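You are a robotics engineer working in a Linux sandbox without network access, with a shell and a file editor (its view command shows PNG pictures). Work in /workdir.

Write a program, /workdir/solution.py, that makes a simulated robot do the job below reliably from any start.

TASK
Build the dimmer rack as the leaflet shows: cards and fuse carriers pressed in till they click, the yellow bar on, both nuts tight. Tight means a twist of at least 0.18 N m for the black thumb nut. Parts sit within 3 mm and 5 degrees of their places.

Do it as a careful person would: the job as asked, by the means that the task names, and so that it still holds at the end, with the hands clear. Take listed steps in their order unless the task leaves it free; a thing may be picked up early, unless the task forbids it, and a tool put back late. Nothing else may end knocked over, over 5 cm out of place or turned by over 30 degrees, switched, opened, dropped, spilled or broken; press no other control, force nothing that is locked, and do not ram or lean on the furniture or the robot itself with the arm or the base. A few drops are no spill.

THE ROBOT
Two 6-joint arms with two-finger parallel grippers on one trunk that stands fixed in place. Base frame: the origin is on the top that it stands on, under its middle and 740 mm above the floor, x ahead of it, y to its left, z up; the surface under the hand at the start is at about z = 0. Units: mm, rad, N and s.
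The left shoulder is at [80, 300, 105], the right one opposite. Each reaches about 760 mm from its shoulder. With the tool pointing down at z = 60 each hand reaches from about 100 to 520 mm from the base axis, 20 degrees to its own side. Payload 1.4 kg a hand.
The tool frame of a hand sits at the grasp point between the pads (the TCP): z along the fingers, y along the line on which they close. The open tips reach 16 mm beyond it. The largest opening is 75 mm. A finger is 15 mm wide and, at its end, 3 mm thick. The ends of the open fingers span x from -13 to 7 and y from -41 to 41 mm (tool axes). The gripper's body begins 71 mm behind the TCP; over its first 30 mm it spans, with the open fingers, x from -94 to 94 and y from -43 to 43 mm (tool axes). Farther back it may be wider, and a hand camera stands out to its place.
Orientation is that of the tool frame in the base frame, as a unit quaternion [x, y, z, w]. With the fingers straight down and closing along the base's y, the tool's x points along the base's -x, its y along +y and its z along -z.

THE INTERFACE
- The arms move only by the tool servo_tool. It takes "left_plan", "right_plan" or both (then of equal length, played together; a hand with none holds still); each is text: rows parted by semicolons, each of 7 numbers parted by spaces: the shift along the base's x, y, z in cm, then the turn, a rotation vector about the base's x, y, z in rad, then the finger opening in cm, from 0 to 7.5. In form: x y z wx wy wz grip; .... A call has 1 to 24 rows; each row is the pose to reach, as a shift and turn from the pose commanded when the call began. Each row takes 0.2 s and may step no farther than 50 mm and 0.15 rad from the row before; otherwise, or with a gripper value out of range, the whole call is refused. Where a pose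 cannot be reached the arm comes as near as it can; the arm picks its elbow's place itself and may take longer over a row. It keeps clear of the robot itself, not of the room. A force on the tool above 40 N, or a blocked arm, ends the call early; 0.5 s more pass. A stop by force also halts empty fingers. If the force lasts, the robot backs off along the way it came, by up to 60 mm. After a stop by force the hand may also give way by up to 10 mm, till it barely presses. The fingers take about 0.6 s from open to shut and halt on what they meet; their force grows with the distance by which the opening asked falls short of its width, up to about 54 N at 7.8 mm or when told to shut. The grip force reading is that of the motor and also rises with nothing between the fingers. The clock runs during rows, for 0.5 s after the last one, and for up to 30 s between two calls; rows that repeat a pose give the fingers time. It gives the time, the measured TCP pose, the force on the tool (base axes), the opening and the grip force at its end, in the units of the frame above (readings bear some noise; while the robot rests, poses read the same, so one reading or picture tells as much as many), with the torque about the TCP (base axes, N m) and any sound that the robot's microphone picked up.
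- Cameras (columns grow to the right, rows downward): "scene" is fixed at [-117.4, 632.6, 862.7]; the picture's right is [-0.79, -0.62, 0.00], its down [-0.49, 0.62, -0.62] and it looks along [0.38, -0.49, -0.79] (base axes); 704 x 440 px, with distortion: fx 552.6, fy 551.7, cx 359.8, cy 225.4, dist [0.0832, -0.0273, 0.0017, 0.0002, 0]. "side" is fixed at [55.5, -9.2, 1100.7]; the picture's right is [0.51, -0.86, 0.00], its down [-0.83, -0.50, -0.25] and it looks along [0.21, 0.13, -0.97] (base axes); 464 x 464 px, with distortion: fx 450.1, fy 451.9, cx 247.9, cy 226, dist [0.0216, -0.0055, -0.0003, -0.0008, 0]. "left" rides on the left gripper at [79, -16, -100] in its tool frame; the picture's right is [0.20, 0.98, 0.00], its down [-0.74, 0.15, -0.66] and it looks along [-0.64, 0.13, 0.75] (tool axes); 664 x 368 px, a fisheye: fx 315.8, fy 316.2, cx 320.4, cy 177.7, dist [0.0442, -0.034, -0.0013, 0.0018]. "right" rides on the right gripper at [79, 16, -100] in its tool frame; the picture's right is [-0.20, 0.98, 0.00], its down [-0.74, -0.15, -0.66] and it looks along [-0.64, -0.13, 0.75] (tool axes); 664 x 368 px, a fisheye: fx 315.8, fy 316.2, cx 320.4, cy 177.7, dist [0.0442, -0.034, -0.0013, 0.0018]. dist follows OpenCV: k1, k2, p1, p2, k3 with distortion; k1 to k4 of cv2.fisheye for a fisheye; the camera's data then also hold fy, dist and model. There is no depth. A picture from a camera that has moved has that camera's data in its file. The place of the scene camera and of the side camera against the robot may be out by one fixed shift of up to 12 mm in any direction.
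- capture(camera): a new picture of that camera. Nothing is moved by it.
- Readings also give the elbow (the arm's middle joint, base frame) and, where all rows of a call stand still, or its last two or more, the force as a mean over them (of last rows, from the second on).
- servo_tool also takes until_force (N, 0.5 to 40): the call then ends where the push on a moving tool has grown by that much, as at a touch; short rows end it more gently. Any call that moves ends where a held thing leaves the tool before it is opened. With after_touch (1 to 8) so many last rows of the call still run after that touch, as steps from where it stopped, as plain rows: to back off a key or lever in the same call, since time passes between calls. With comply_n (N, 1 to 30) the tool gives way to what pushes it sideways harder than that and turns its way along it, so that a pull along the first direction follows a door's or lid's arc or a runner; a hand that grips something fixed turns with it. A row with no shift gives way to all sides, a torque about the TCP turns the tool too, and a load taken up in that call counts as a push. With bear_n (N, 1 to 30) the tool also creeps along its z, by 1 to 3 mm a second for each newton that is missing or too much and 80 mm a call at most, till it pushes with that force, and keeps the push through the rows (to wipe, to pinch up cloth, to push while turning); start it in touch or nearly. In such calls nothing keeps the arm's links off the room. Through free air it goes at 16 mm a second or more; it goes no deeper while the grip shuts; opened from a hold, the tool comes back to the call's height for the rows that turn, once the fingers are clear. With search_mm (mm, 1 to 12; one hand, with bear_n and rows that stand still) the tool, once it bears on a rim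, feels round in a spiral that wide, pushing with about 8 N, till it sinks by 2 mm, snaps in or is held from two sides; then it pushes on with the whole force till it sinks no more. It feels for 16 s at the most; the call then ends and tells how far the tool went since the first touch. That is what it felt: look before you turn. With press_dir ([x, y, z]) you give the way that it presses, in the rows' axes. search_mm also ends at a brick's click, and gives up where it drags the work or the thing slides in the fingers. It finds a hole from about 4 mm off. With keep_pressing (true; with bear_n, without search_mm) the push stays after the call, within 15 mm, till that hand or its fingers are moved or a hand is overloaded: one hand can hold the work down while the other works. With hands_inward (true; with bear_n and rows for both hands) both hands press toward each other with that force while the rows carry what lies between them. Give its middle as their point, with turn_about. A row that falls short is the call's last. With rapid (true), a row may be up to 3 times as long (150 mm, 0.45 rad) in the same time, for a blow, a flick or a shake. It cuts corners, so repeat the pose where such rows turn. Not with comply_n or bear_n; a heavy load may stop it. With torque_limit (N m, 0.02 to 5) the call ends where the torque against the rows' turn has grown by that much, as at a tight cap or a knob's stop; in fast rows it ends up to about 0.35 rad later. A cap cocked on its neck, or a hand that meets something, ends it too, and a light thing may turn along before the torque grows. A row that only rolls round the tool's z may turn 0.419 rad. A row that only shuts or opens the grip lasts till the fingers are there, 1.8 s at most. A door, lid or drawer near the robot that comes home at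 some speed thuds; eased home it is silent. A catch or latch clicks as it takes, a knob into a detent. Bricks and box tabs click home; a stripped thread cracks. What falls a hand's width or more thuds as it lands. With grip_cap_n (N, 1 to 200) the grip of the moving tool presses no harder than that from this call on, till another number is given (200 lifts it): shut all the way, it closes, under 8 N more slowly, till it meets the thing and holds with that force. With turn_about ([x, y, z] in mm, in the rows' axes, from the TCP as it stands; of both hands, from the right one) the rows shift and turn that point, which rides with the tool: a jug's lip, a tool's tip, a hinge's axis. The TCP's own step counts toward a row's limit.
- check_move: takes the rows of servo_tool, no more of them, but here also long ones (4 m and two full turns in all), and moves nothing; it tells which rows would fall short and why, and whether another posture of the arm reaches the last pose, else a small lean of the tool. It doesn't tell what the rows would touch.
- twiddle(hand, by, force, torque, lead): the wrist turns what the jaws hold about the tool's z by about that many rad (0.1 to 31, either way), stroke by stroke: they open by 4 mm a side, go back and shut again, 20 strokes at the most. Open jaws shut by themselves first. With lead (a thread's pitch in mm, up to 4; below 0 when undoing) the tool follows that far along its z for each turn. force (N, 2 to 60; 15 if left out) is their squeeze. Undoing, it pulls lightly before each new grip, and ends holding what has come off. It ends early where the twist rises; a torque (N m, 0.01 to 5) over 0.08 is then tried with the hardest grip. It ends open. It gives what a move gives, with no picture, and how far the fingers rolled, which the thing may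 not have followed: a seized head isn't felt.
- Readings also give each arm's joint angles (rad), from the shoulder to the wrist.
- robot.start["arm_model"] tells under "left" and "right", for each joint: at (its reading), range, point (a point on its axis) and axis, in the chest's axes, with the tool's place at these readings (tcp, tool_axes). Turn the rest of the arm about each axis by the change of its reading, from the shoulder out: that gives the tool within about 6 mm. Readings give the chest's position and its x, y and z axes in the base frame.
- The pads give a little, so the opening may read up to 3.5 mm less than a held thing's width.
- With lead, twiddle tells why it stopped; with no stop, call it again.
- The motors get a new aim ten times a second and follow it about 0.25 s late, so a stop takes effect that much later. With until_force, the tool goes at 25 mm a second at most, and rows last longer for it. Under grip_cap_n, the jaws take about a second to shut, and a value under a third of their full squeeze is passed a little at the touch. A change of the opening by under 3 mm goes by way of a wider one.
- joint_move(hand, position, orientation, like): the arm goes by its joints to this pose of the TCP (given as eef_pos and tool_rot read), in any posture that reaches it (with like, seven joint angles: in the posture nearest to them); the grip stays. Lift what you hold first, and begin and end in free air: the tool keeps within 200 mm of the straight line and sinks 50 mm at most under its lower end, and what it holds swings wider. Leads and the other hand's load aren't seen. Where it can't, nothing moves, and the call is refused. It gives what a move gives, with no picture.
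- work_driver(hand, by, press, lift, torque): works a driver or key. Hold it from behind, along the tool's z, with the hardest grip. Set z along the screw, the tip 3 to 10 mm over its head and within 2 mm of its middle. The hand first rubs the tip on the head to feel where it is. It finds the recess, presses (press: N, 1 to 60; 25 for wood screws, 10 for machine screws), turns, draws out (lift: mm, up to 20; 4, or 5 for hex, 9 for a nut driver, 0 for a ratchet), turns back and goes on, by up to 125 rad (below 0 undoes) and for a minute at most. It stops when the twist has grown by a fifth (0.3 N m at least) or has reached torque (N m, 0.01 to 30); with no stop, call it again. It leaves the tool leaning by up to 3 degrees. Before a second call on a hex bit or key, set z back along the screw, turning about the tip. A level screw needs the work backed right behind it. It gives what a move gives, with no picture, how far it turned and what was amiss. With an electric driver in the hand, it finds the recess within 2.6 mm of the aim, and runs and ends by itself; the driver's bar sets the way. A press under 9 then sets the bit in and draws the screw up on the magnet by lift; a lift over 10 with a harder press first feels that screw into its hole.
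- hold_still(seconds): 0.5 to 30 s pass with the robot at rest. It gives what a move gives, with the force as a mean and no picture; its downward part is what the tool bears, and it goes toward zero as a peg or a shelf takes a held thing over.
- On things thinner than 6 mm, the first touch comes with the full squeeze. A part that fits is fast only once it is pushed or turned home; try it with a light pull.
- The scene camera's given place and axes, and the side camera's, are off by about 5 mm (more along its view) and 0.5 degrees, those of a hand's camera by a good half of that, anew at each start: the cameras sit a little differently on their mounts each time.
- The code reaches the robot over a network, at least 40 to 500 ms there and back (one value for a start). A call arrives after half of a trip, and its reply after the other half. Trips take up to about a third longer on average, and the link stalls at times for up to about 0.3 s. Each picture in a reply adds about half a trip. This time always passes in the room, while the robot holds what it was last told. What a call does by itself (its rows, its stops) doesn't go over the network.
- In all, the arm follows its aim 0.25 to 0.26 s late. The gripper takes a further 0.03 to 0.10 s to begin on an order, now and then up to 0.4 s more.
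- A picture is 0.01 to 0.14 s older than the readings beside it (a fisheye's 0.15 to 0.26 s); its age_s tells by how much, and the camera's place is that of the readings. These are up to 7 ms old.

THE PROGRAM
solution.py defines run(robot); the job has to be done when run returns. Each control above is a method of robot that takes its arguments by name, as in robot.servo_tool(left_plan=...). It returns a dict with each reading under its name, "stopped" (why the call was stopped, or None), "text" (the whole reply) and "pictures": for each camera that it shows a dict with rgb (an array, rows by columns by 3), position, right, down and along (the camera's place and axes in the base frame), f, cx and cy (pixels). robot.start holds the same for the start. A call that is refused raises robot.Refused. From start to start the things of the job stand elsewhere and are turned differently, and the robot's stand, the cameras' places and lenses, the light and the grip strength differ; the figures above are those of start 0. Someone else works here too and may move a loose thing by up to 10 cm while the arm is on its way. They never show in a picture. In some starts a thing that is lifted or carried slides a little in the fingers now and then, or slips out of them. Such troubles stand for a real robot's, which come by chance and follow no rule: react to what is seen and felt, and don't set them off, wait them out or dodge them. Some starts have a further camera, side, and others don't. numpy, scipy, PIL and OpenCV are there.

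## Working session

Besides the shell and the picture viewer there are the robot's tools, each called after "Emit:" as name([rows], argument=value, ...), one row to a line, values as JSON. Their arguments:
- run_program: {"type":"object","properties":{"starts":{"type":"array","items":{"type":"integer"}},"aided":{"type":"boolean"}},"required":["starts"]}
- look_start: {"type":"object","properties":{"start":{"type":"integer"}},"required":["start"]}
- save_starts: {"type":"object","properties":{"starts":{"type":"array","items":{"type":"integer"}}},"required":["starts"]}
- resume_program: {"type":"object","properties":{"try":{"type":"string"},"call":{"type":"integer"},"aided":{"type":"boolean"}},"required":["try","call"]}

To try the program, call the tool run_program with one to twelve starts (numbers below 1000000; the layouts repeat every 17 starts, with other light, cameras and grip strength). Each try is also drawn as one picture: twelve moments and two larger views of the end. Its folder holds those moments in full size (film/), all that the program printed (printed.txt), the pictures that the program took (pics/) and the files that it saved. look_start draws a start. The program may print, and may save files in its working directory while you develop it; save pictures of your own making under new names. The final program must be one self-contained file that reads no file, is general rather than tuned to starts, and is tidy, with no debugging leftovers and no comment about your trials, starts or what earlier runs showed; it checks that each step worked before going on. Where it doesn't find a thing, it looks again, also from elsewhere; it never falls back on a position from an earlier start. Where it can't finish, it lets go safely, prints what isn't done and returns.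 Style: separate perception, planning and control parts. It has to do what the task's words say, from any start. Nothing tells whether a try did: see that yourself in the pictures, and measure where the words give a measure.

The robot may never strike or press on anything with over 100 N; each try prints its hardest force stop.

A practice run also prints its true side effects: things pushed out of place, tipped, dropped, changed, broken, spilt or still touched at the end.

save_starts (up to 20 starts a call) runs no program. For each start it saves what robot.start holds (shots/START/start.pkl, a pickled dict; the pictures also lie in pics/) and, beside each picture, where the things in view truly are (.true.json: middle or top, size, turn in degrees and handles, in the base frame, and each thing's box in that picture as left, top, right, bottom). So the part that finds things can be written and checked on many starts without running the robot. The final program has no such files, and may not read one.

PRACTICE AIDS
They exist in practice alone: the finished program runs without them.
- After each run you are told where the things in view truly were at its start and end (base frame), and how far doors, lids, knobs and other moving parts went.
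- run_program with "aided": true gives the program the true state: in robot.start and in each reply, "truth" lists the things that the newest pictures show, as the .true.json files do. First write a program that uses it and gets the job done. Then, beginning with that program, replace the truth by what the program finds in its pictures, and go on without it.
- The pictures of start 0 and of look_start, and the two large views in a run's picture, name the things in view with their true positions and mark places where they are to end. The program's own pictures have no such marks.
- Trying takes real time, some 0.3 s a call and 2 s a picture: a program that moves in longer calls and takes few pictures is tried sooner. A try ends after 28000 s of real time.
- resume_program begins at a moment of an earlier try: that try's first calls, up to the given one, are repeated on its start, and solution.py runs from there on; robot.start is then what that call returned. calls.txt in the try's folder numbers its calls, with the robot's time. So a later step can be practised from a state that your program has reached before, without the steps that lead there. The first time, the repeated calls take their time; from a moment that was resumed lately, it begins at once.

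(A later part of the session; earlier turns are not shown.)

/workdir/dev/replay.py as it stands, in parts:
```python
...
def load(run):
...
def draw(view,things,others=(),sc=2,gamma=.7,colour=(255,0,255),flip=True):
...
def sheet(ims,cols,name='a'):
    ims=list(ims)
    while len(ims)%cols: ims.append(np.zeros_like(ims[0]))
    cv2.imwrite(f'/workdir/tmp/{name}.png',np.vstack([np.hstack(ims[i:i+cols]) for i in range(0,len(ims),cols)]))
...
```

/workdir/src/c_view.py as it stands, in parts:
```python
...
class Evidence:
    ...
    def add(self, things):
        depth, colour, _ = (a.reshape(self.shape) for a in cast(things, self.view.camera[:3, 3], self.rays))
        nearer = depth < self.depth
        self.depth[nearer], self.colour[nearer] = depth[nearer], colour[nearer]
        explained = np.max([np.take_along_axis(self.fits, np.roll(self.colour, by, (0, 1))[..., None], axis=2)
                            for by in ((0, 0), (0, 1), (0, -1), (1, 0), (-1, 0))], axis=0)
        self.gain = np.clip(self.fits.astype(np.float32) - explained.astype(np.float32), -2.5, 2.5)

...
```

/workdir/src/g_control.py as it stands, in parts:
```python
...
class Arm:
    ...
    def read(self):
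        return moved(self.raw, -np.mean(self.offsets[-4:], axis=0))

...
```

```bash
cd /workdir; for f in build hooks load fake replay geofit mosaic layouts sheet; do echo "#### $f"; cat dev/$f.py; done; ls runs; ls runs/007_start1
```

```text
#### build
import glob,sys
src=''.join(open(f).read() for f in sorted(glob.glob('/workdir/src/*.py')))
for extra in sys.argv[1:]: src+='\n\n'+open(f'/workdir/dev/{extra}.py').read()
open('/workdir/solution.py','w').write(src)
compile(src,'solution.py','exec');print(len(src.splitlines()),'lines')
#### hooks
# ---- development only: logs everything to files
import pickle,traceback,sys
np.set_printoptions(precision=2,suppress=True,linewidth=200)
DEV=dict(views=[],calls=[],log=open('dev.txt','w'),n=0,scene=None,truth=None,t0=time.time())
def log(*a):
    print('[%d c%d v%d cpu%.0f]'%(time.time()-DEV['t0'],DEV['n'],len(DEV['views']),time.process_time()),*a,file=DEV['log'],flush=True)
class Spy:
    def __init__(s,r): s._r=r;s.start=r.start;s.Refused=r.Refused;DEV['truth']=r.start.get('truth')
    def __getattr__(s,name):
        def f(**kw):
            rep=getattr(s._r,name)(**kw);DEV['n']+=1
            if rep.get('truth'): DEV['truth']=rep['truth']
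            DEV['calls'].append((name,kw,{k:v for k,v in rep.items() if k!='pictures'}))
            if name!='capture':
                h=kw.get('hand') or('left' if 'left_plan' in kw else 'right')
                odd={k:v for k,v in rep.items() if not k.startswith(('left_','right_','chest')) and k not in('pictures','text','truth','time','stopped') and 'joints allow' not in k}
                log('   ',name,h,{k:(v.count(';')+1 if k.endswith('plan') else v) for k,v in kw.items()},'t',rep.get('time'),'F',rep.get(h+'_force'),'gap',rep.get(h+'_finger_gap'),rep.get(h+'_finger_force'),rep['stopped'] or '',odd or '')
            return rep
        return f
_snap=Scene.snap
def snap(self,hand):
    DEV['scene']=self;v=_snap(self,hand);v.number=len(DEV['views']);v.truth=DEV['truth']
    v.parts=[(p.kind,self.pose_of(p)) for p in self.parts];v.call=DEV['n'];DEV['views'].append(v);return v
Scene.snap=snap
def dump():
    sc=DEV['scene']
    pickle.dump(dict(views=[dict(rgb=v.rgb,hand=v.hand,stances=v.stances,camera=v.camera,white=v.white,sighting=v.sighting,truth=v.truth,parts=v.parts,call=v.call) for v in DEV['views']],calls=DEV['calls'],
        models={h:dict(x=m.x,stand=m.stand,sightings=m.sightings,finger_sighting=m.finger_sighting) for h,m in sc.models.items()},leaflet=[T for _,T in sc.leaflet],parts=[(p.kind,sc.pose_of(p)) for p in sc.parts]),open('dev.pkl','wb'))
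_run=run
def run(robot):
    try: _run(Spy(robot))
    except Exception: log(traceback.format_exc());print(traceback.format_exc()[-1500:])
    dump();print('calls',DEV['n'],'views',len(DEV['views']),'cpu %.0f'%time.process_time(),'real %.0f'%(time.time()-DEV['t0']))
#### load
import glob,pickle,sys,os
for _f in sorted(glob.glob('/workdir/src/*.py')): exec(compile(open(_f).read(),_f,'exec'))
np.set_printoptions(precision=2,suppress=True,linewidth=200)
exec(open('/workdir/dev/fake.py').read())
#### fake
# a robot that only follows its rows, to test the planning offline
import pickle
class Fake:
    class Refused(Exception): pass
    def __init__(s,start):
        s.start=pickle.load(open(f'/workdir/shots/{start}/start.pkl','rb'));s.T={h:pose(Rotation.from_quat(s.start[h+'_tool_rot']).as_matrix(),s.start[h+'_eef_pos']) for h in HANDS};s.gap={h:75. for h in HANDS};s.n=0
    def rep(s):
        r={'stopped':None,'text':''}
        for h in HANDS: r.update({h+'_tool_rot':Rotation.from_matrix(s.T[h][:3,:3]).as_quat(),h+'_eef_pos':s.T[h][:3,3],h+'_finger_gap':s.gap[h],h+'_force':[0,0,0]})
        return r
    def servo_tool(s,**kw):
        for h in HANDS:
            if h+'_plan' in kw:
                R=np.array([[float(x) for x in r.split()] for r in kw[h+'_plan'].split(';')]);assert len(R)<=24;s.n+=len(R)
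                P=pose(rot(R[:,3:6])@s.T[h][:3,:3],s.T[h][:3,3]+R[:,:3]*10);d,a=gap_between(np.r_[[s.T[h]],P[:-1]],P);assert d.max()<=50 and a.max()<=.15,(d,a)
                s.T[h]=P[-1];s.gap[h]=R[-1,6]*10
        return s.rep()
    def capture(s,camera):
        C=s.T[camera]@MOUNT[camera];p=dict(s.start['pictures'][camera]);p.update(right=C[:3,0],down=C[:3,1],along=C[:3,2],position=C[:3,3]);return {'pictures':{camera:p}}
#### replay
exec(open('/workdir/dev/load.py').read())
def load(run):
    D=pickle.load(open(f'/workdir/runs/{run}/dev.pkl','rb'));start=int(run.split('start')[1])
    sc=Scene(Fake(0));views=[]
    for h,m in sc.models.items():
        d=D['models'][h];m.stand=d['stand'];m.sightings=d['sightings'];m.finger_sighting=d['finger_sighting'];m.adopt(d['x'])
    for k,d in enumerate(D['views']):
        v=View(d['rgb'],sc.lens[d['hand']],d['hand'],d['stances']);v.white=d['white'];v.sighting=d['sighting'];v.truth=d['truth'];v.number=k;v.parts=d['parts'];v.call=d['call'];v.camera0=d['camera'];place_view(v,sc.models);views.append(v);sc.white[v.hand]=v.white
    sc.leaflet=[(LEAFLET,T) for T in D['leaflet']]
    for a in sc.arms.values(): a.raw=a.aim=forward(a.hand,REST)
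    return sc,views,D
def draw(view,things,others=(),sc=2,gamma=.7,colour=(255,0,255),flip=True):
    im=cv2.resize((255*(view.rgb[...,::-1]/255)**gamma).astype(np.uint8),None,fx=sc,fy=sc,interpolation=cv2.INTER_CUBIC)
    for k,(b,T) in enumerate(things):
        if not len(b.edge): continue
        i,px,n,c=view.outline(b,T,[t for j,t in enumerate(things) if j!=k]+list(others))
        for p in px: cv2.circle(im,tuple(np.round(((p+.5)*sc-.5)*16).astype(int)),int(6*sc),colour,-1,cv2.LINE_AA,4)
    if flip: im=im[::-1,::-1].copy()
    cv2.putText(im,str(getattr(view,'number','')),(5,22),0,.7,(0,255,255),2)
    return im
def sheet(ims,cols,name='a'):
    ims=list(ims)
    while len(ims)%cols: ims.append(np.zeros_like(ims[0]))
    cv2.imwrite(f'/workdir/tmp/{name}.png',np.vstack([np.hstack(ims[i:i+cols]) for i in range(0,len(ims),cols)]))
def residuals(m):
    q,seen,w=(np.array(c) for c in zip(*m.sightings));e=six(seen@inv(m.camera(q,m.x)))
    return np.einsum('ni,nij,nj->n',e,w,e)
def show_model(m):
    x=m.x;print(m.hand,'base',x[:3],np.degrees(x[3:6]),'off',np.degrees(x[6:12]),'sag',np.degrees(x[12:18]),'mount',x[18:21],np.degrees(x[21:]))
#### geofit
exec(open('/workdir/dev/replay.py').read())
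def owner(body):
    d=np.stack([(body.edge@s.planes[:,:3].T+s.planes[:,3]).max(1) for s in body.solids],1)
    n1=np.stack([np.minimum((body.sides[:,0]@s.planes[:,:3].T).max(1),(body.sides[:,1]@s.planes[:,:3].T).max(1)) for s in body.solids],1)
    two=np.stack([(abs(body.edge@s.planes[:,:3].T+s.planes[:,3])<1e-2).sum(1)>=2 for s in body.solids],1)
    return np.argmin(abs(d)+(1-n1)+5*~two,1)
def gather(body,items,reach):
    R=[]
    for v,T,others in items:
        idx=v.outline(body,T,others)[0]
        if not len(idx): continue
        p,pl,q=v.find_edges(body,T,others,reach);mis,sl=edge_rows(inv(v.camera)@T,p,pl,v.lens.focal[0])
        R.append(np.c_[idx,mis,sl[:,:3],q])
    return np.concatenate(R)
def report(body,R,groups=None):
    own=owner(body);idx=R[:,0].astype(int)
    for k,s in enumerate(body.solids):
        m=own[idx]==k
        if m.sum()<30: continue
        r=R[m];i=idx[m];lo,hi=s.corners.min(0),s.corners.max(0);pull=r[:,2:5];P=body.edge[i]
        if len(s.planes)==6:
            J=np.stack([pull[:,a]*(abs(P[:,a]-e[a])<1e-2) for a in range(3) for e in(lo,hi)],1);base=np.c_[lo,hi].ravel()
        else:
            c=(lo+hi)/2;rad=unit((P-c)*[1,1,0]);J=np.stack([pull[:,0],pull[:,1],(pull*rad).sum(1),pull[:,2]*(abs(P[:,2]-lo[2])<1e-2),pull[:,2]*(abs(P[:,2]-hi[2])<1e-2)],1);base=np.r_[c[:2],np.linalg.norm(s.corners[0,:2]-c[:2])*(1+math.cos(math.pi/(len(s.planes)-2)))/2,lo[2],hi[2]]
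        x=np.zeros(J.shape[1])
        for sc in(3,2,1,.7,.5,.5,.5):
            w=r[:,5]**2/(1+((r[:,1]+J@x)/sc)**2)**2;H=J.T@(J*w[:,None])+np.eye(len(x))*.3;x=-np.linalg.solve(H,J.T@(w*r[:,1]))
        sd=np.sqrt(np.diag(np.linalg.inv(H)))
        print(k,'box' if len(x)==6 else 'cyl',' '.join(('%.1f(%+.1f)'%(b+d,d) if e<.4 else '[%.1f]'%b) for b,d,e in zip(base,x,sd)),'n',m.sum(),'inl %.2f'%np.mean((abs(r[:,1]+J@x)<1)&(r[:,5]>.2)))
if __name__=='__main__':
    items=[]
    for run in sorted(glob.glob('runs/00[67]_*')):
        sc,V,D=load(run[5:]);items+=[(v,ORIGIN,[(ROOM,ORIGIN)]) for v in V if v.sighting]
    report(FIXTURE,gather(FIXTURE,items,4))
#### mosaic
exec(open('/workdir/dev/replay.py').read())
import warnings;warnings.simplefilter('ignore')
def mosaic(items,origin,ax,ay,w,h,s,step=10,gamma=.6,mincos=.5,maxn=60,occl=False):
    """items: (view, pose of the frame in which origin is given)"""
    origin,ax,ay=(np.array(a,float) for a in(origin,ax,ay));n=np.cross(ay,ax);st=[]
    G=origin+((np.arange(int(w*s))+.5)/s)[None,:,None]*ax+((np.arange(int(h*s))+.5)/s)[:,None,None]*ay;mid=origin+ax*w/2+ay*h/2
    cand=[]
    for v,T in items:
        d=apply(inv(T),v.camera[:3,3])-mid;c=unit(d)@n
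        if c>mincos: cand.append((np.linalg.norm(d)/c**.5,v,T))
    for _,v,T in sorted(cand,key=lambda c:c[0]):
        px=v.lens.project(apply(inv(v.camera)@T,G.reshape(-1,3))).reshape(G.shape[:2]+(2,)).astype(np.float32)
        k=6;P=apply(T,G[::k,::k].reshape(-1,3))-v.camera[:3,3];span=np.linalg.norm(P,axis=1)
        ok=(cast(v.robot_parts+([(FIXTURE,ORIGIN)] if occl else []),v.camera[:3,3],P/span[:,None])[0]>span-8).reshape(G[::k,::k].shape[:2])
        ok=cv2.resize(ndimage.minimum_filter(ok,3).astype(np.uint8),None,fx=k,fy=k,interpolation=cv2.INTER_NEAREST)[:G.shape[0],:G.shape[1]].astype(bool)&v.lens.sees(px)
        if ok.mean()<.15: continue
        o=cv2.remap(v.rgb,px,None,cv2.INTER_CUBIC).astype(np.float32)/np.float32(v.white)*150;o[~ok]=np.nan;st.append(o.astype(np.float16))
        if len(st)>=maxn: break
    st=np.sort(np.array(st),axis=0);cnt=(~np.isnan(st)).sum(0);im=np.nan_to_num(np.take_along_axis(st,(np.maximum(cnt-1,0)//2)[None],0)[0].astype(np.float32))
    im=(255*np.clip(im/220,0,1)**gamma).astype(np.uint8)[...,::-1].copy()
    for d,ln,hor in((ax,w,1),(ay,h,0)):
        o=np.dot(origin,abs(d));sg=d.sum()
        for val in range(-500,500,step):
            p=int(round((val-o)*sg*s-.5))
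            if 0<=p<ln*s:
                big=val%(step*(2 if s*step>25 else 5))==0
                if hor:
                    cv2.line(im,(p,0),(p,10 if big else 5),(0,255,255))
                    if big: cv2.putText(im,str(val),(p-10,22),0,.38,(0,255,255))
                else:
                    cv2.line(im,(0,p),(10 if big else 5,p),(0,255,255))
                    if big: cv2.putText(im,str(val),(12,p+4),0,.38,(0,255,255))
    return im
def all_views(pat='runs/00[67]_*'):
    out=[]
    for run in sorted(glob.glob(pat)):
        sc,V,D=load(run[5:]);out+=[v for v in V if v.sighting]
    return out
def pad(ims,axis=0):
    H=max(i.shape[1-axis] for i in ims)
    return np.concatenate([np.pad(i,((0,0),(0,H-i.shape[1]),(0,0)) if axis==0 else((0,H-i.shape[0]),(0,0),(0,0))) for i in ims],axis)
#### layouts
import json,glob,numpy as np
def layout(s):
    things={}
    for f in glob.glob(f'/workdir/shots/{s}/pics/*.true.json'):
        for t in json.load(open(f))['things']:
            things[(t['name'],tuple(t['centre']))]=t
    return list(things.values())
if __name__=='__main__':
  for s in range(17):
    L=layout(s)
    for k in (s+17,s+34,s+51):
        have={(t['name'],tuple(t['centre'])) for t in L}
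        L+=[t for t in layout(k) if (t['name'],tuple(t['centre'])) not in have]
    b=[t for t in L if 'kitting' in t['name']][0]['centre']
    print('--',s,'board',b[:2])
    for key in('card','fuse','nut'):
        print('   ',' | '.join('%s(%d,%d,%d)t%d y%d'%(t['name'][0] if key=='card' else '',*t['centre'],t['tilt'],t['yaw']) for t in L if key in t['name']))
#### sheet
import pickle,cv2,numpy as np,sys
# usage: sheet.py run idx,idx,... [cols] [scale]
L=pickle.load(open(f'/workdir/runs/{sys.argv[1]}/log.pkl','rb'))
idx=eval('list('+sys.argv[2]+')');cols=int(sys.argv[3]) if len(sys.argv)>3 else 2;sc=float(sys.argv[4]) if len(sys.argv)>4 else 1
ims=[]
for i in idx:
    im=cv2.resize(L[i]['pic']['rgb'][::-1,::-1,::-1].copy(),(int(664*sc),int(368*sc)),interpolation=cv2.INTER_AREA if sc<1 else cv2.INTER_CUBIC)
    cv2.putText(im,str(i),(5,22),0,.7,(0,255,255),2);ims.append(im)
while len(ims)%cols: ims.append(np.zeros_like(ims[0]))
cv2.imwrite('/workdir/tmp/a.png',np.vstack([np.hstack(ims[i:i+cols]) for i in range(0,len(ims),cols)]))
003_start0
004_start0
004_start12
005_start0
006_start0
006_start11
007_start1
007_start14
007_start15
007_start2
007_start3
007_start4
007_start5
007_start6
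007_start8
007_start9
calls.txt
dev.pkl
dev.txt
film
film.png
pics
printed.txt
solution.py
```

View /workdir/start0/pics/000_scene.png

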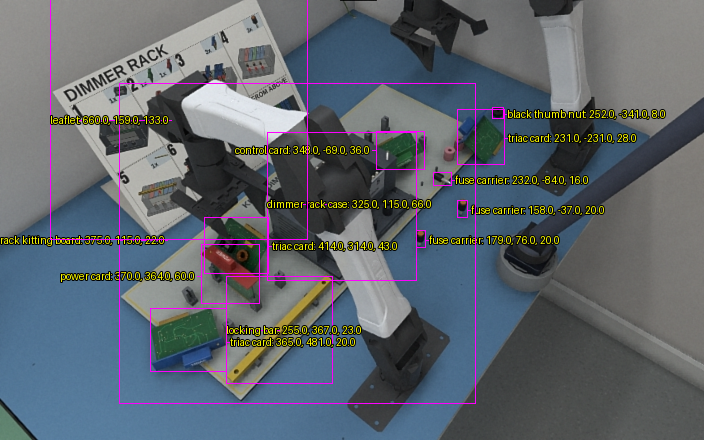

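```bash
cd /workdir; python3 dev/layouts.py; cat > tmp/s1.py <<'E'
exec(open('/workdir/dev/replay.py').read())
sc,V,D=load('006_start0')
sheet([draw(v,[],sc=1) for v in V[6:]],3)
print(V[-1].truth)
E
python3 tmp/s1.py
```

```text
-- 0 board [375.0, 115.0]
    p(370,364,60)t2 y-90 | t(365,481,20)t87 y151 | c(348,-69,36)t79 y-154 | t(231,-231,28)t57 y7 | t(414,314,43)t127 y90
    (179,76,20)t0 y116 | (158,-37,20)t0 y29 | (232,-84,16)t90 y90
    (252,-341,8)t0 y-17 | (470,109,16)t0 y91
[{'name': 'locking bar', 'centre': [255.0, 367.0, 23.0], 'size': [236.0, 14.0, 10.0], 'yaw': -90.0, 'tilt': 0, 'foot_top_z': [18.0, 28.0]}, {'name': 'power card', 'centre': [370.0, 364.0, 60.0], 'size': [26.0, 112.0, 100.0], 'yaw': -90.0, 'tilt': 2, 'foot_top_z': [10.0, 111.0]}, {'name': 'triac card', 'centre': [365.0, 481.0, 20.0], 'size': [26.0, 112.0, 100.0], 'yaw': 151.0, 'tilt': 87, 'foot_top_z': [4.0, 35.0]}, {'name': 'control card', 'centre': [348.0, -69.0, 36.0], 'size': [26.0, 112.0, 100.0], 'yaw': -154.0, 'tilt': 79, 'foot_top_z': [-7.0, 79.0]}, {'name': 'triac card', 'centre': [231.0, -231.0, 28.0], 'size': [26.0, 112.0, 100.0], 'yaw': 7.0, 'tilt': 57, 'foot_top_z': [-11.0, 66.0]}, {'name': 'triac card', 'centre': [414.0, 314.0, 43.0], 'size': [26.0, 112.0, 100.0], 'yaw': 90.0, 'tilt': 127, 'foot_top_z': [2.0, 85.0]}, {'name': 'fuse carrier', 'centre': [179.0, 76.0, 20.0], 'size': [16.0, 16.0, 40.0], 'yaw': 116.0, 'tilt': 0, 'foot_top_z': [0.0, 40.0]}, {'name': 'fuse carrier', 'centre': [158.0, -37.0, 20.0], 'size': [16.0, 16.0, 40.0], 'yaw': 29.0, 'tilt': 0, 'foot_top_z': [0.0, 40.0]}, {'name': 'fuse carrier', 'centre': [232.0, -84.0, 16.0], 'size': [16.0, 16.0, 40.0], 'yaw': 90.0, 'tilt': 90, 'foot_top_z': [4.0, 27.0]}, {'name': 'black thumb nut', 'centre': [252.0, -341.0, 8.0],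 'size': [26.0, 26.0, 15.0], 'yaw': -17.0, 'tilt': 0, 'foot_top_z': [0.0, 15.0]}, {'name': 'black thumb nut', 'centre': [470.0, 109.0, 16.0], 'size': [26.0, 26.0, 15.0], 'yaw': 91.0, 'tilt': 0, 'foot_top_z': [8.0, 23.0]}, {'name': 'dimmer rack case', 'centre': [325.0, 115.0, 66.0], 'size': [240.0, 164.0, 115.0], 'yaw': -90.0, 'tilt': 0, 'foot_top_z': [8.0, 123.0]}, {'name': 'rack kitting board', 'centre': [375.0, 115.0, 22.0], 'size': [760.0, 300.0, 44.0], 'yaw': -90.0, 'tilt': 0, 'foot_top_z': [0.0, 44.0]}]Traceback (most recent call last):
  File "/workdir/dev/layouts.py", line 14, in <module>
    b=[t for t in L if 'kitting' in t['name']][0]['centre']
      ~~~~~~~~~~~~~~~~~~~~~~~~~~~~~~~~~~~~~~~~^^^
IndexError: list index out of range
```

View /workdir/tmp/a.png

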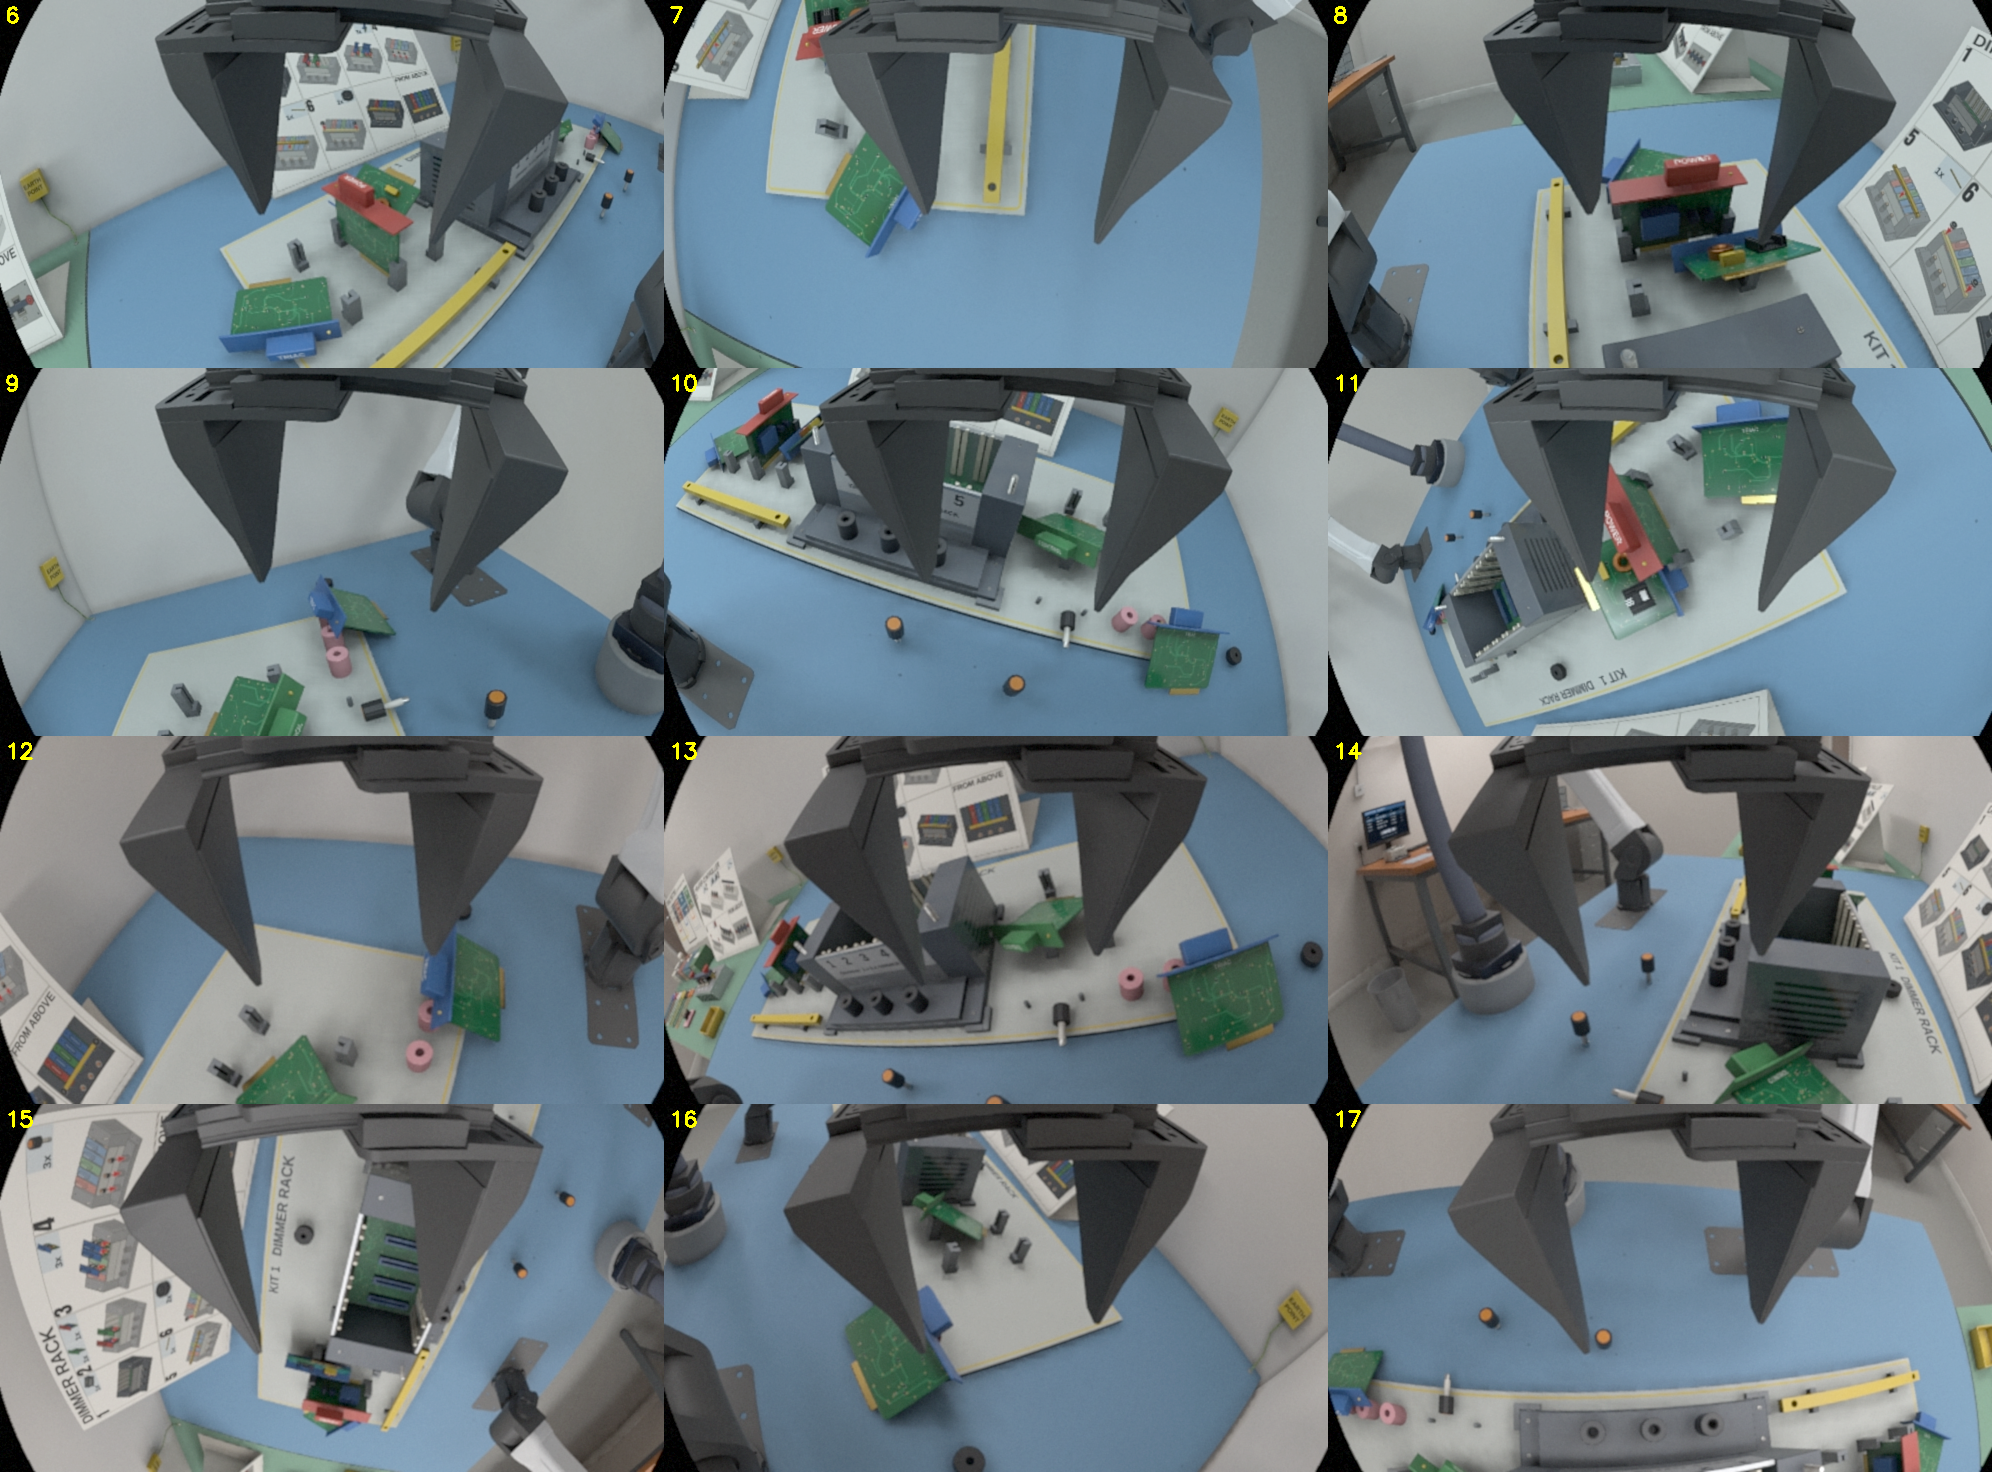

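```bash
cd /workdir; cat > dev/layouts.py <<'E'
import json,glob,numpy as np
def layout(s):
    things={}
    for f in glob.glob(f'/workdir/shots/{s}/pics/*.true.json'):
        for t in json.load(open(f))['things']:
            things[(t['name'],tuple(t['centre']))]=t
    return list(things.values())
def full(s):
    L=[]
    for k in range(s%17,70,17):
        have={(t['name'],tuple(t['centre'])) for t in L}
        L+=[t for t in layout(k) if (t['name'],tuple(t['centre'])) not in have]
    return L
def board(L):
    b=[t['centre'] for t in L if 'kitting' in t['name']] or [np.add(t['centre'],(50,0,0)) for t in L if 'case' in t['name']]
    return np.array([*b[0][:2],0.]) if b else np.zeros(3)
if __name__=='__main__':
  for s in range(17):
    L=full(s);b=board(L)
    print('--',s,'board',b[:2])
    for key in('card','fuse','nut'):
        print('   ',' | '.join('%s(%d,%d,%d)t%d y%d'%(t['name'][0] if key=='card' else '',*(t['centre']-b),t['tilt'],t['yaw']) for t in L if key in t['name']))
E
python3 dev/layouts.py
```

```text
-- 0 board [375. 115.]
    p(-5,249,60)t2 y-90 | t(-10,366,20)t87 y151 | c(-27,-184,36)t79 y-154 | t(-144,-346,28)t57 y7 | t(39,199,43)t127 y90
    (-196,-39,20)t0 y116 | (-217,-152,20)t0 y29 | (-143,-199,16)t90 y90
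    (-123,-456,8)t0 y-17 | (95,-6,16)t0 y91
-- 1 board [0. 0.]
    p(461,-130,20)t89 y-157 | t(306,122,52)t65 y104 | c(441,-430,58)t4 y81 | t(189,-405,16)t84 y29 | t(210,-143,30)t54 y-9
    (209,-357,8)t90 y21 | (288,-583,20)t0 y171 | (211,-570,20)t0 y124
    (270,-630,8)t0 y45 | (316,-487,16)t0 y-99 | (375,572,83)t0 y-90
-- 2 board [375.  15.]
    p(-159,62,31)t53 y-22 | t(32,331,37)t77 y-85 | c(-168,-144,18)t74 y16 | t(97,-198,20)t87 y-164 | t(141,215,19)t91 y129
    (-90,-392,20)t0 y73 | (-85,-441,20)t0 y15 | (-34,-400,20)t0 y-118
    (79,90,16)t0 y-25 | (-88,-154,16)t0 y27
-- 3 board [375.  65.]
    p(-177,214,24)t63 y134 | t(37,363,30)t88 y-90 | c(-213,-315,9)t81 y-178 | t(81,-163,38)t119 y-80 | t(-167,117,25)t79 y-31
    (-154,-411,20)t0 y154 | (-93,-238,28)t0 y132 | (-42,-321,28)t0 y-136
    (25,-340,16)t0 y-163 | (66,-74,16)t0 y58
-- 4 board [375.  15.]
    p(-232,136,12)t89 y152 | t(-2,349,20)t88 y145 | c(-131,-374,28)t57 y42 | t(-55,-173,39)t121 y-93 | t(77,322,34)t79 y-1
    (98,-83,28)t0 y173 | (-227,-301,8)t90 y-113 | (-180,-229,20)t0 y90
    (-17,-314,16)t0 y-55 | (-192,-74,8)t0 y43
-- 5 board [375. 115.]
    p(2,285,35)t70 y-99 | t(-31,358,20)t87 y-82 | c(44,-180,44)t128 y-100 | t(-200,-193,15)t85 y46 | t(-5,189,60)t2 y-90
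    (-161,-44,20)t0 y-80 | (-180,-392,20)t0 y-143 | (-23,-148,16)t90 y-132
    (62,-305,16)t0 y-26 | (1,-329,16)t0 y-10
-- 6 board [375.  15.]
    p(137,227,22)t108 y173 | t(-19,304,47)t43 y117 | c(-246,-90,9)t81 y-122 | t(-101,-195,58)t5 y-74 | t(63,327,38)t54 y-153
    (-65,-275,28)t0 y104 | (-204,-254,20)t0 y-4 | (64,-139,28)t0 y177
    (-157,-257,11)t48 y179 | (-68,-387,11)t52 y-168
-- 7 board [375. 115.]
    p(-151,95,25)t60 y-5 | t(-5,309,60)t2 y-90 | c(66,-318,16)t81 y-93 | t(-202,-173,15)t85 y-21 | t(123,-1,19)t90 y91
    (-55,-286,28)t0 y17 | (86,-190,28)t0 y-77 | (0,-365,28)t0 y-112
    (-55,-344,16)t0 y-55 | (-61,-162,16)t0 y68
-- 8 board [325. 115.]
    p(60,189,58)t4 y126 | t(-58,378,19)t84 y-65 | c(-186,-262,14)t80 y6 | t(122,-89,16)t81 y169 | t(-161,334,28)t79 y-10
    (-72,-413,20)t0 y83 | (-176,-161,8)t90 y-96 | (-122,-251,29)t8 y-148
    (-221,-103,8)t0 y-100 | (-229,-160,8)t0 y-146
-- 9 board [375. -85.]
    p(-248,214,12)t89 y-129 | t(-21,313,40)t79 y-165 | c(76,-246,35)t79 y15 | t(-147,-99,35)t72 y46 | t(-137,48,39)t40 y3
    (-77,-247,28)t180 y89 | (-14,-343,28)t0 y-138 | (27,-179,28)t0 y-166
    (47,-325,16)t0 y-120 | (96,-54,16)t0 y24 | (0,757,83)t0 y-90
-- 10 board [375.  15.]
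    p(-165,168,19)t68 y12 | t(71,406,17)t98 y-127 | c(-178,-301,25)t79 y-1 | t(-183,-125,20)t76 y63 | t(122,98,20)t87 y7
    (-147,-422,20)t0 y110 | (72,-187,28)t0 y128
    (-203,2,8)t0 y145 | (-76,-243,16)t0 y110
-- 11 board [ 375. -185.]
    p(-234,326,12)t89 y111 | t(-149,157,25)t60 y-11 | c(-229,-57,9)t81 y-156 | t(129,-175,20)t87 y-22 | t(-5,189,60)t2 y-90
    (-101,-436,20)t0 y110 | (-90,-155,28)t0 y-126 | (-199,-173,20)t180 y-104
    (93,-269,16)t0 y82 | (-25,-175,16)t0 y-143 | (0,757,83)t0 y-90
-- 12 board [375.  15.]
    p(-5,249,60)t2 y-90 | t(103,268,20)t87 y116 | c(97,-195,16)t81 y-160 | t(-250,-80,12)t87 y-179 | t(-42,395,17)t79 y-76
    (-127,-428,20)t0 y162 | (-45,-231,28)t0 y-139 | (-10,-148,28)t0 y110
    (-216,-265,8)t0 y-143 | (26,-357,16)t0 y81
-- 13 board [375. -85.]
    p(-21,204,34)t67 y-11 | t(-17,379,11)t87 y-109 | c(-6,-297,16)t81 y-127 | t(-5,-191,60)t3 y-90 | t(-206,72,12)t87 y-93
    (-207,-380,20)t0 y32 | (-104,-382,11)t99 y-20 | (-168,-142,20)t0 y-123
    (-261,-129,8)t0 y6 | (-138,-324,16)t0 y174 | (0,757,83)t0 y-90
-- 14 board [325. -35.]
    p(-23,320,34)t79 y-168 | t(-218,225,61)t2 y-136 | c(90,-285,16)t81 y-16 | t(-5,-191,60)t2 y-90 | t(127,28,19)t90 y95
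    (-211,-39,20)t0 y43 | (-10,-308,28)t0 y-21 | (-199,-177,20)t0 y148
    (-161,-308,11)t49 y-42 | (-146,-180,16)t0 y-143
-- 15 board [375.  15.]
    p(81,196,42)t80 y-153 | t(75,244,43)t79 y44 | c(74,-227,37)t69 y169 | t(-58,-486,12)t87 y-67 | t(37,364,27)t67 y-91
    (-145,-224,28)t0 y-18 | (-201,-311,20)t0 y-114 | (-197,-134,20)t0 y-30
    (90,-62,16)t0 y71 | (9,-343,16)t0 y-141
-- 16 board [375.  65.]
    p(-5,249,60)t3 y-90 | t(41,340,37)t73 y-91 | c(9,-142,56)t18 y-90 | t(23,-268,36)t79 y-158 | t(47,190,48)t85 y167
    (-133,-193,28)t0 y-74 | (-168,-297,20)t0 y-172 | (-176,-132,20)t0 y-86
    (-29,-357,16)t0 y-99 | (-150,-392,9)t9 y-152
```

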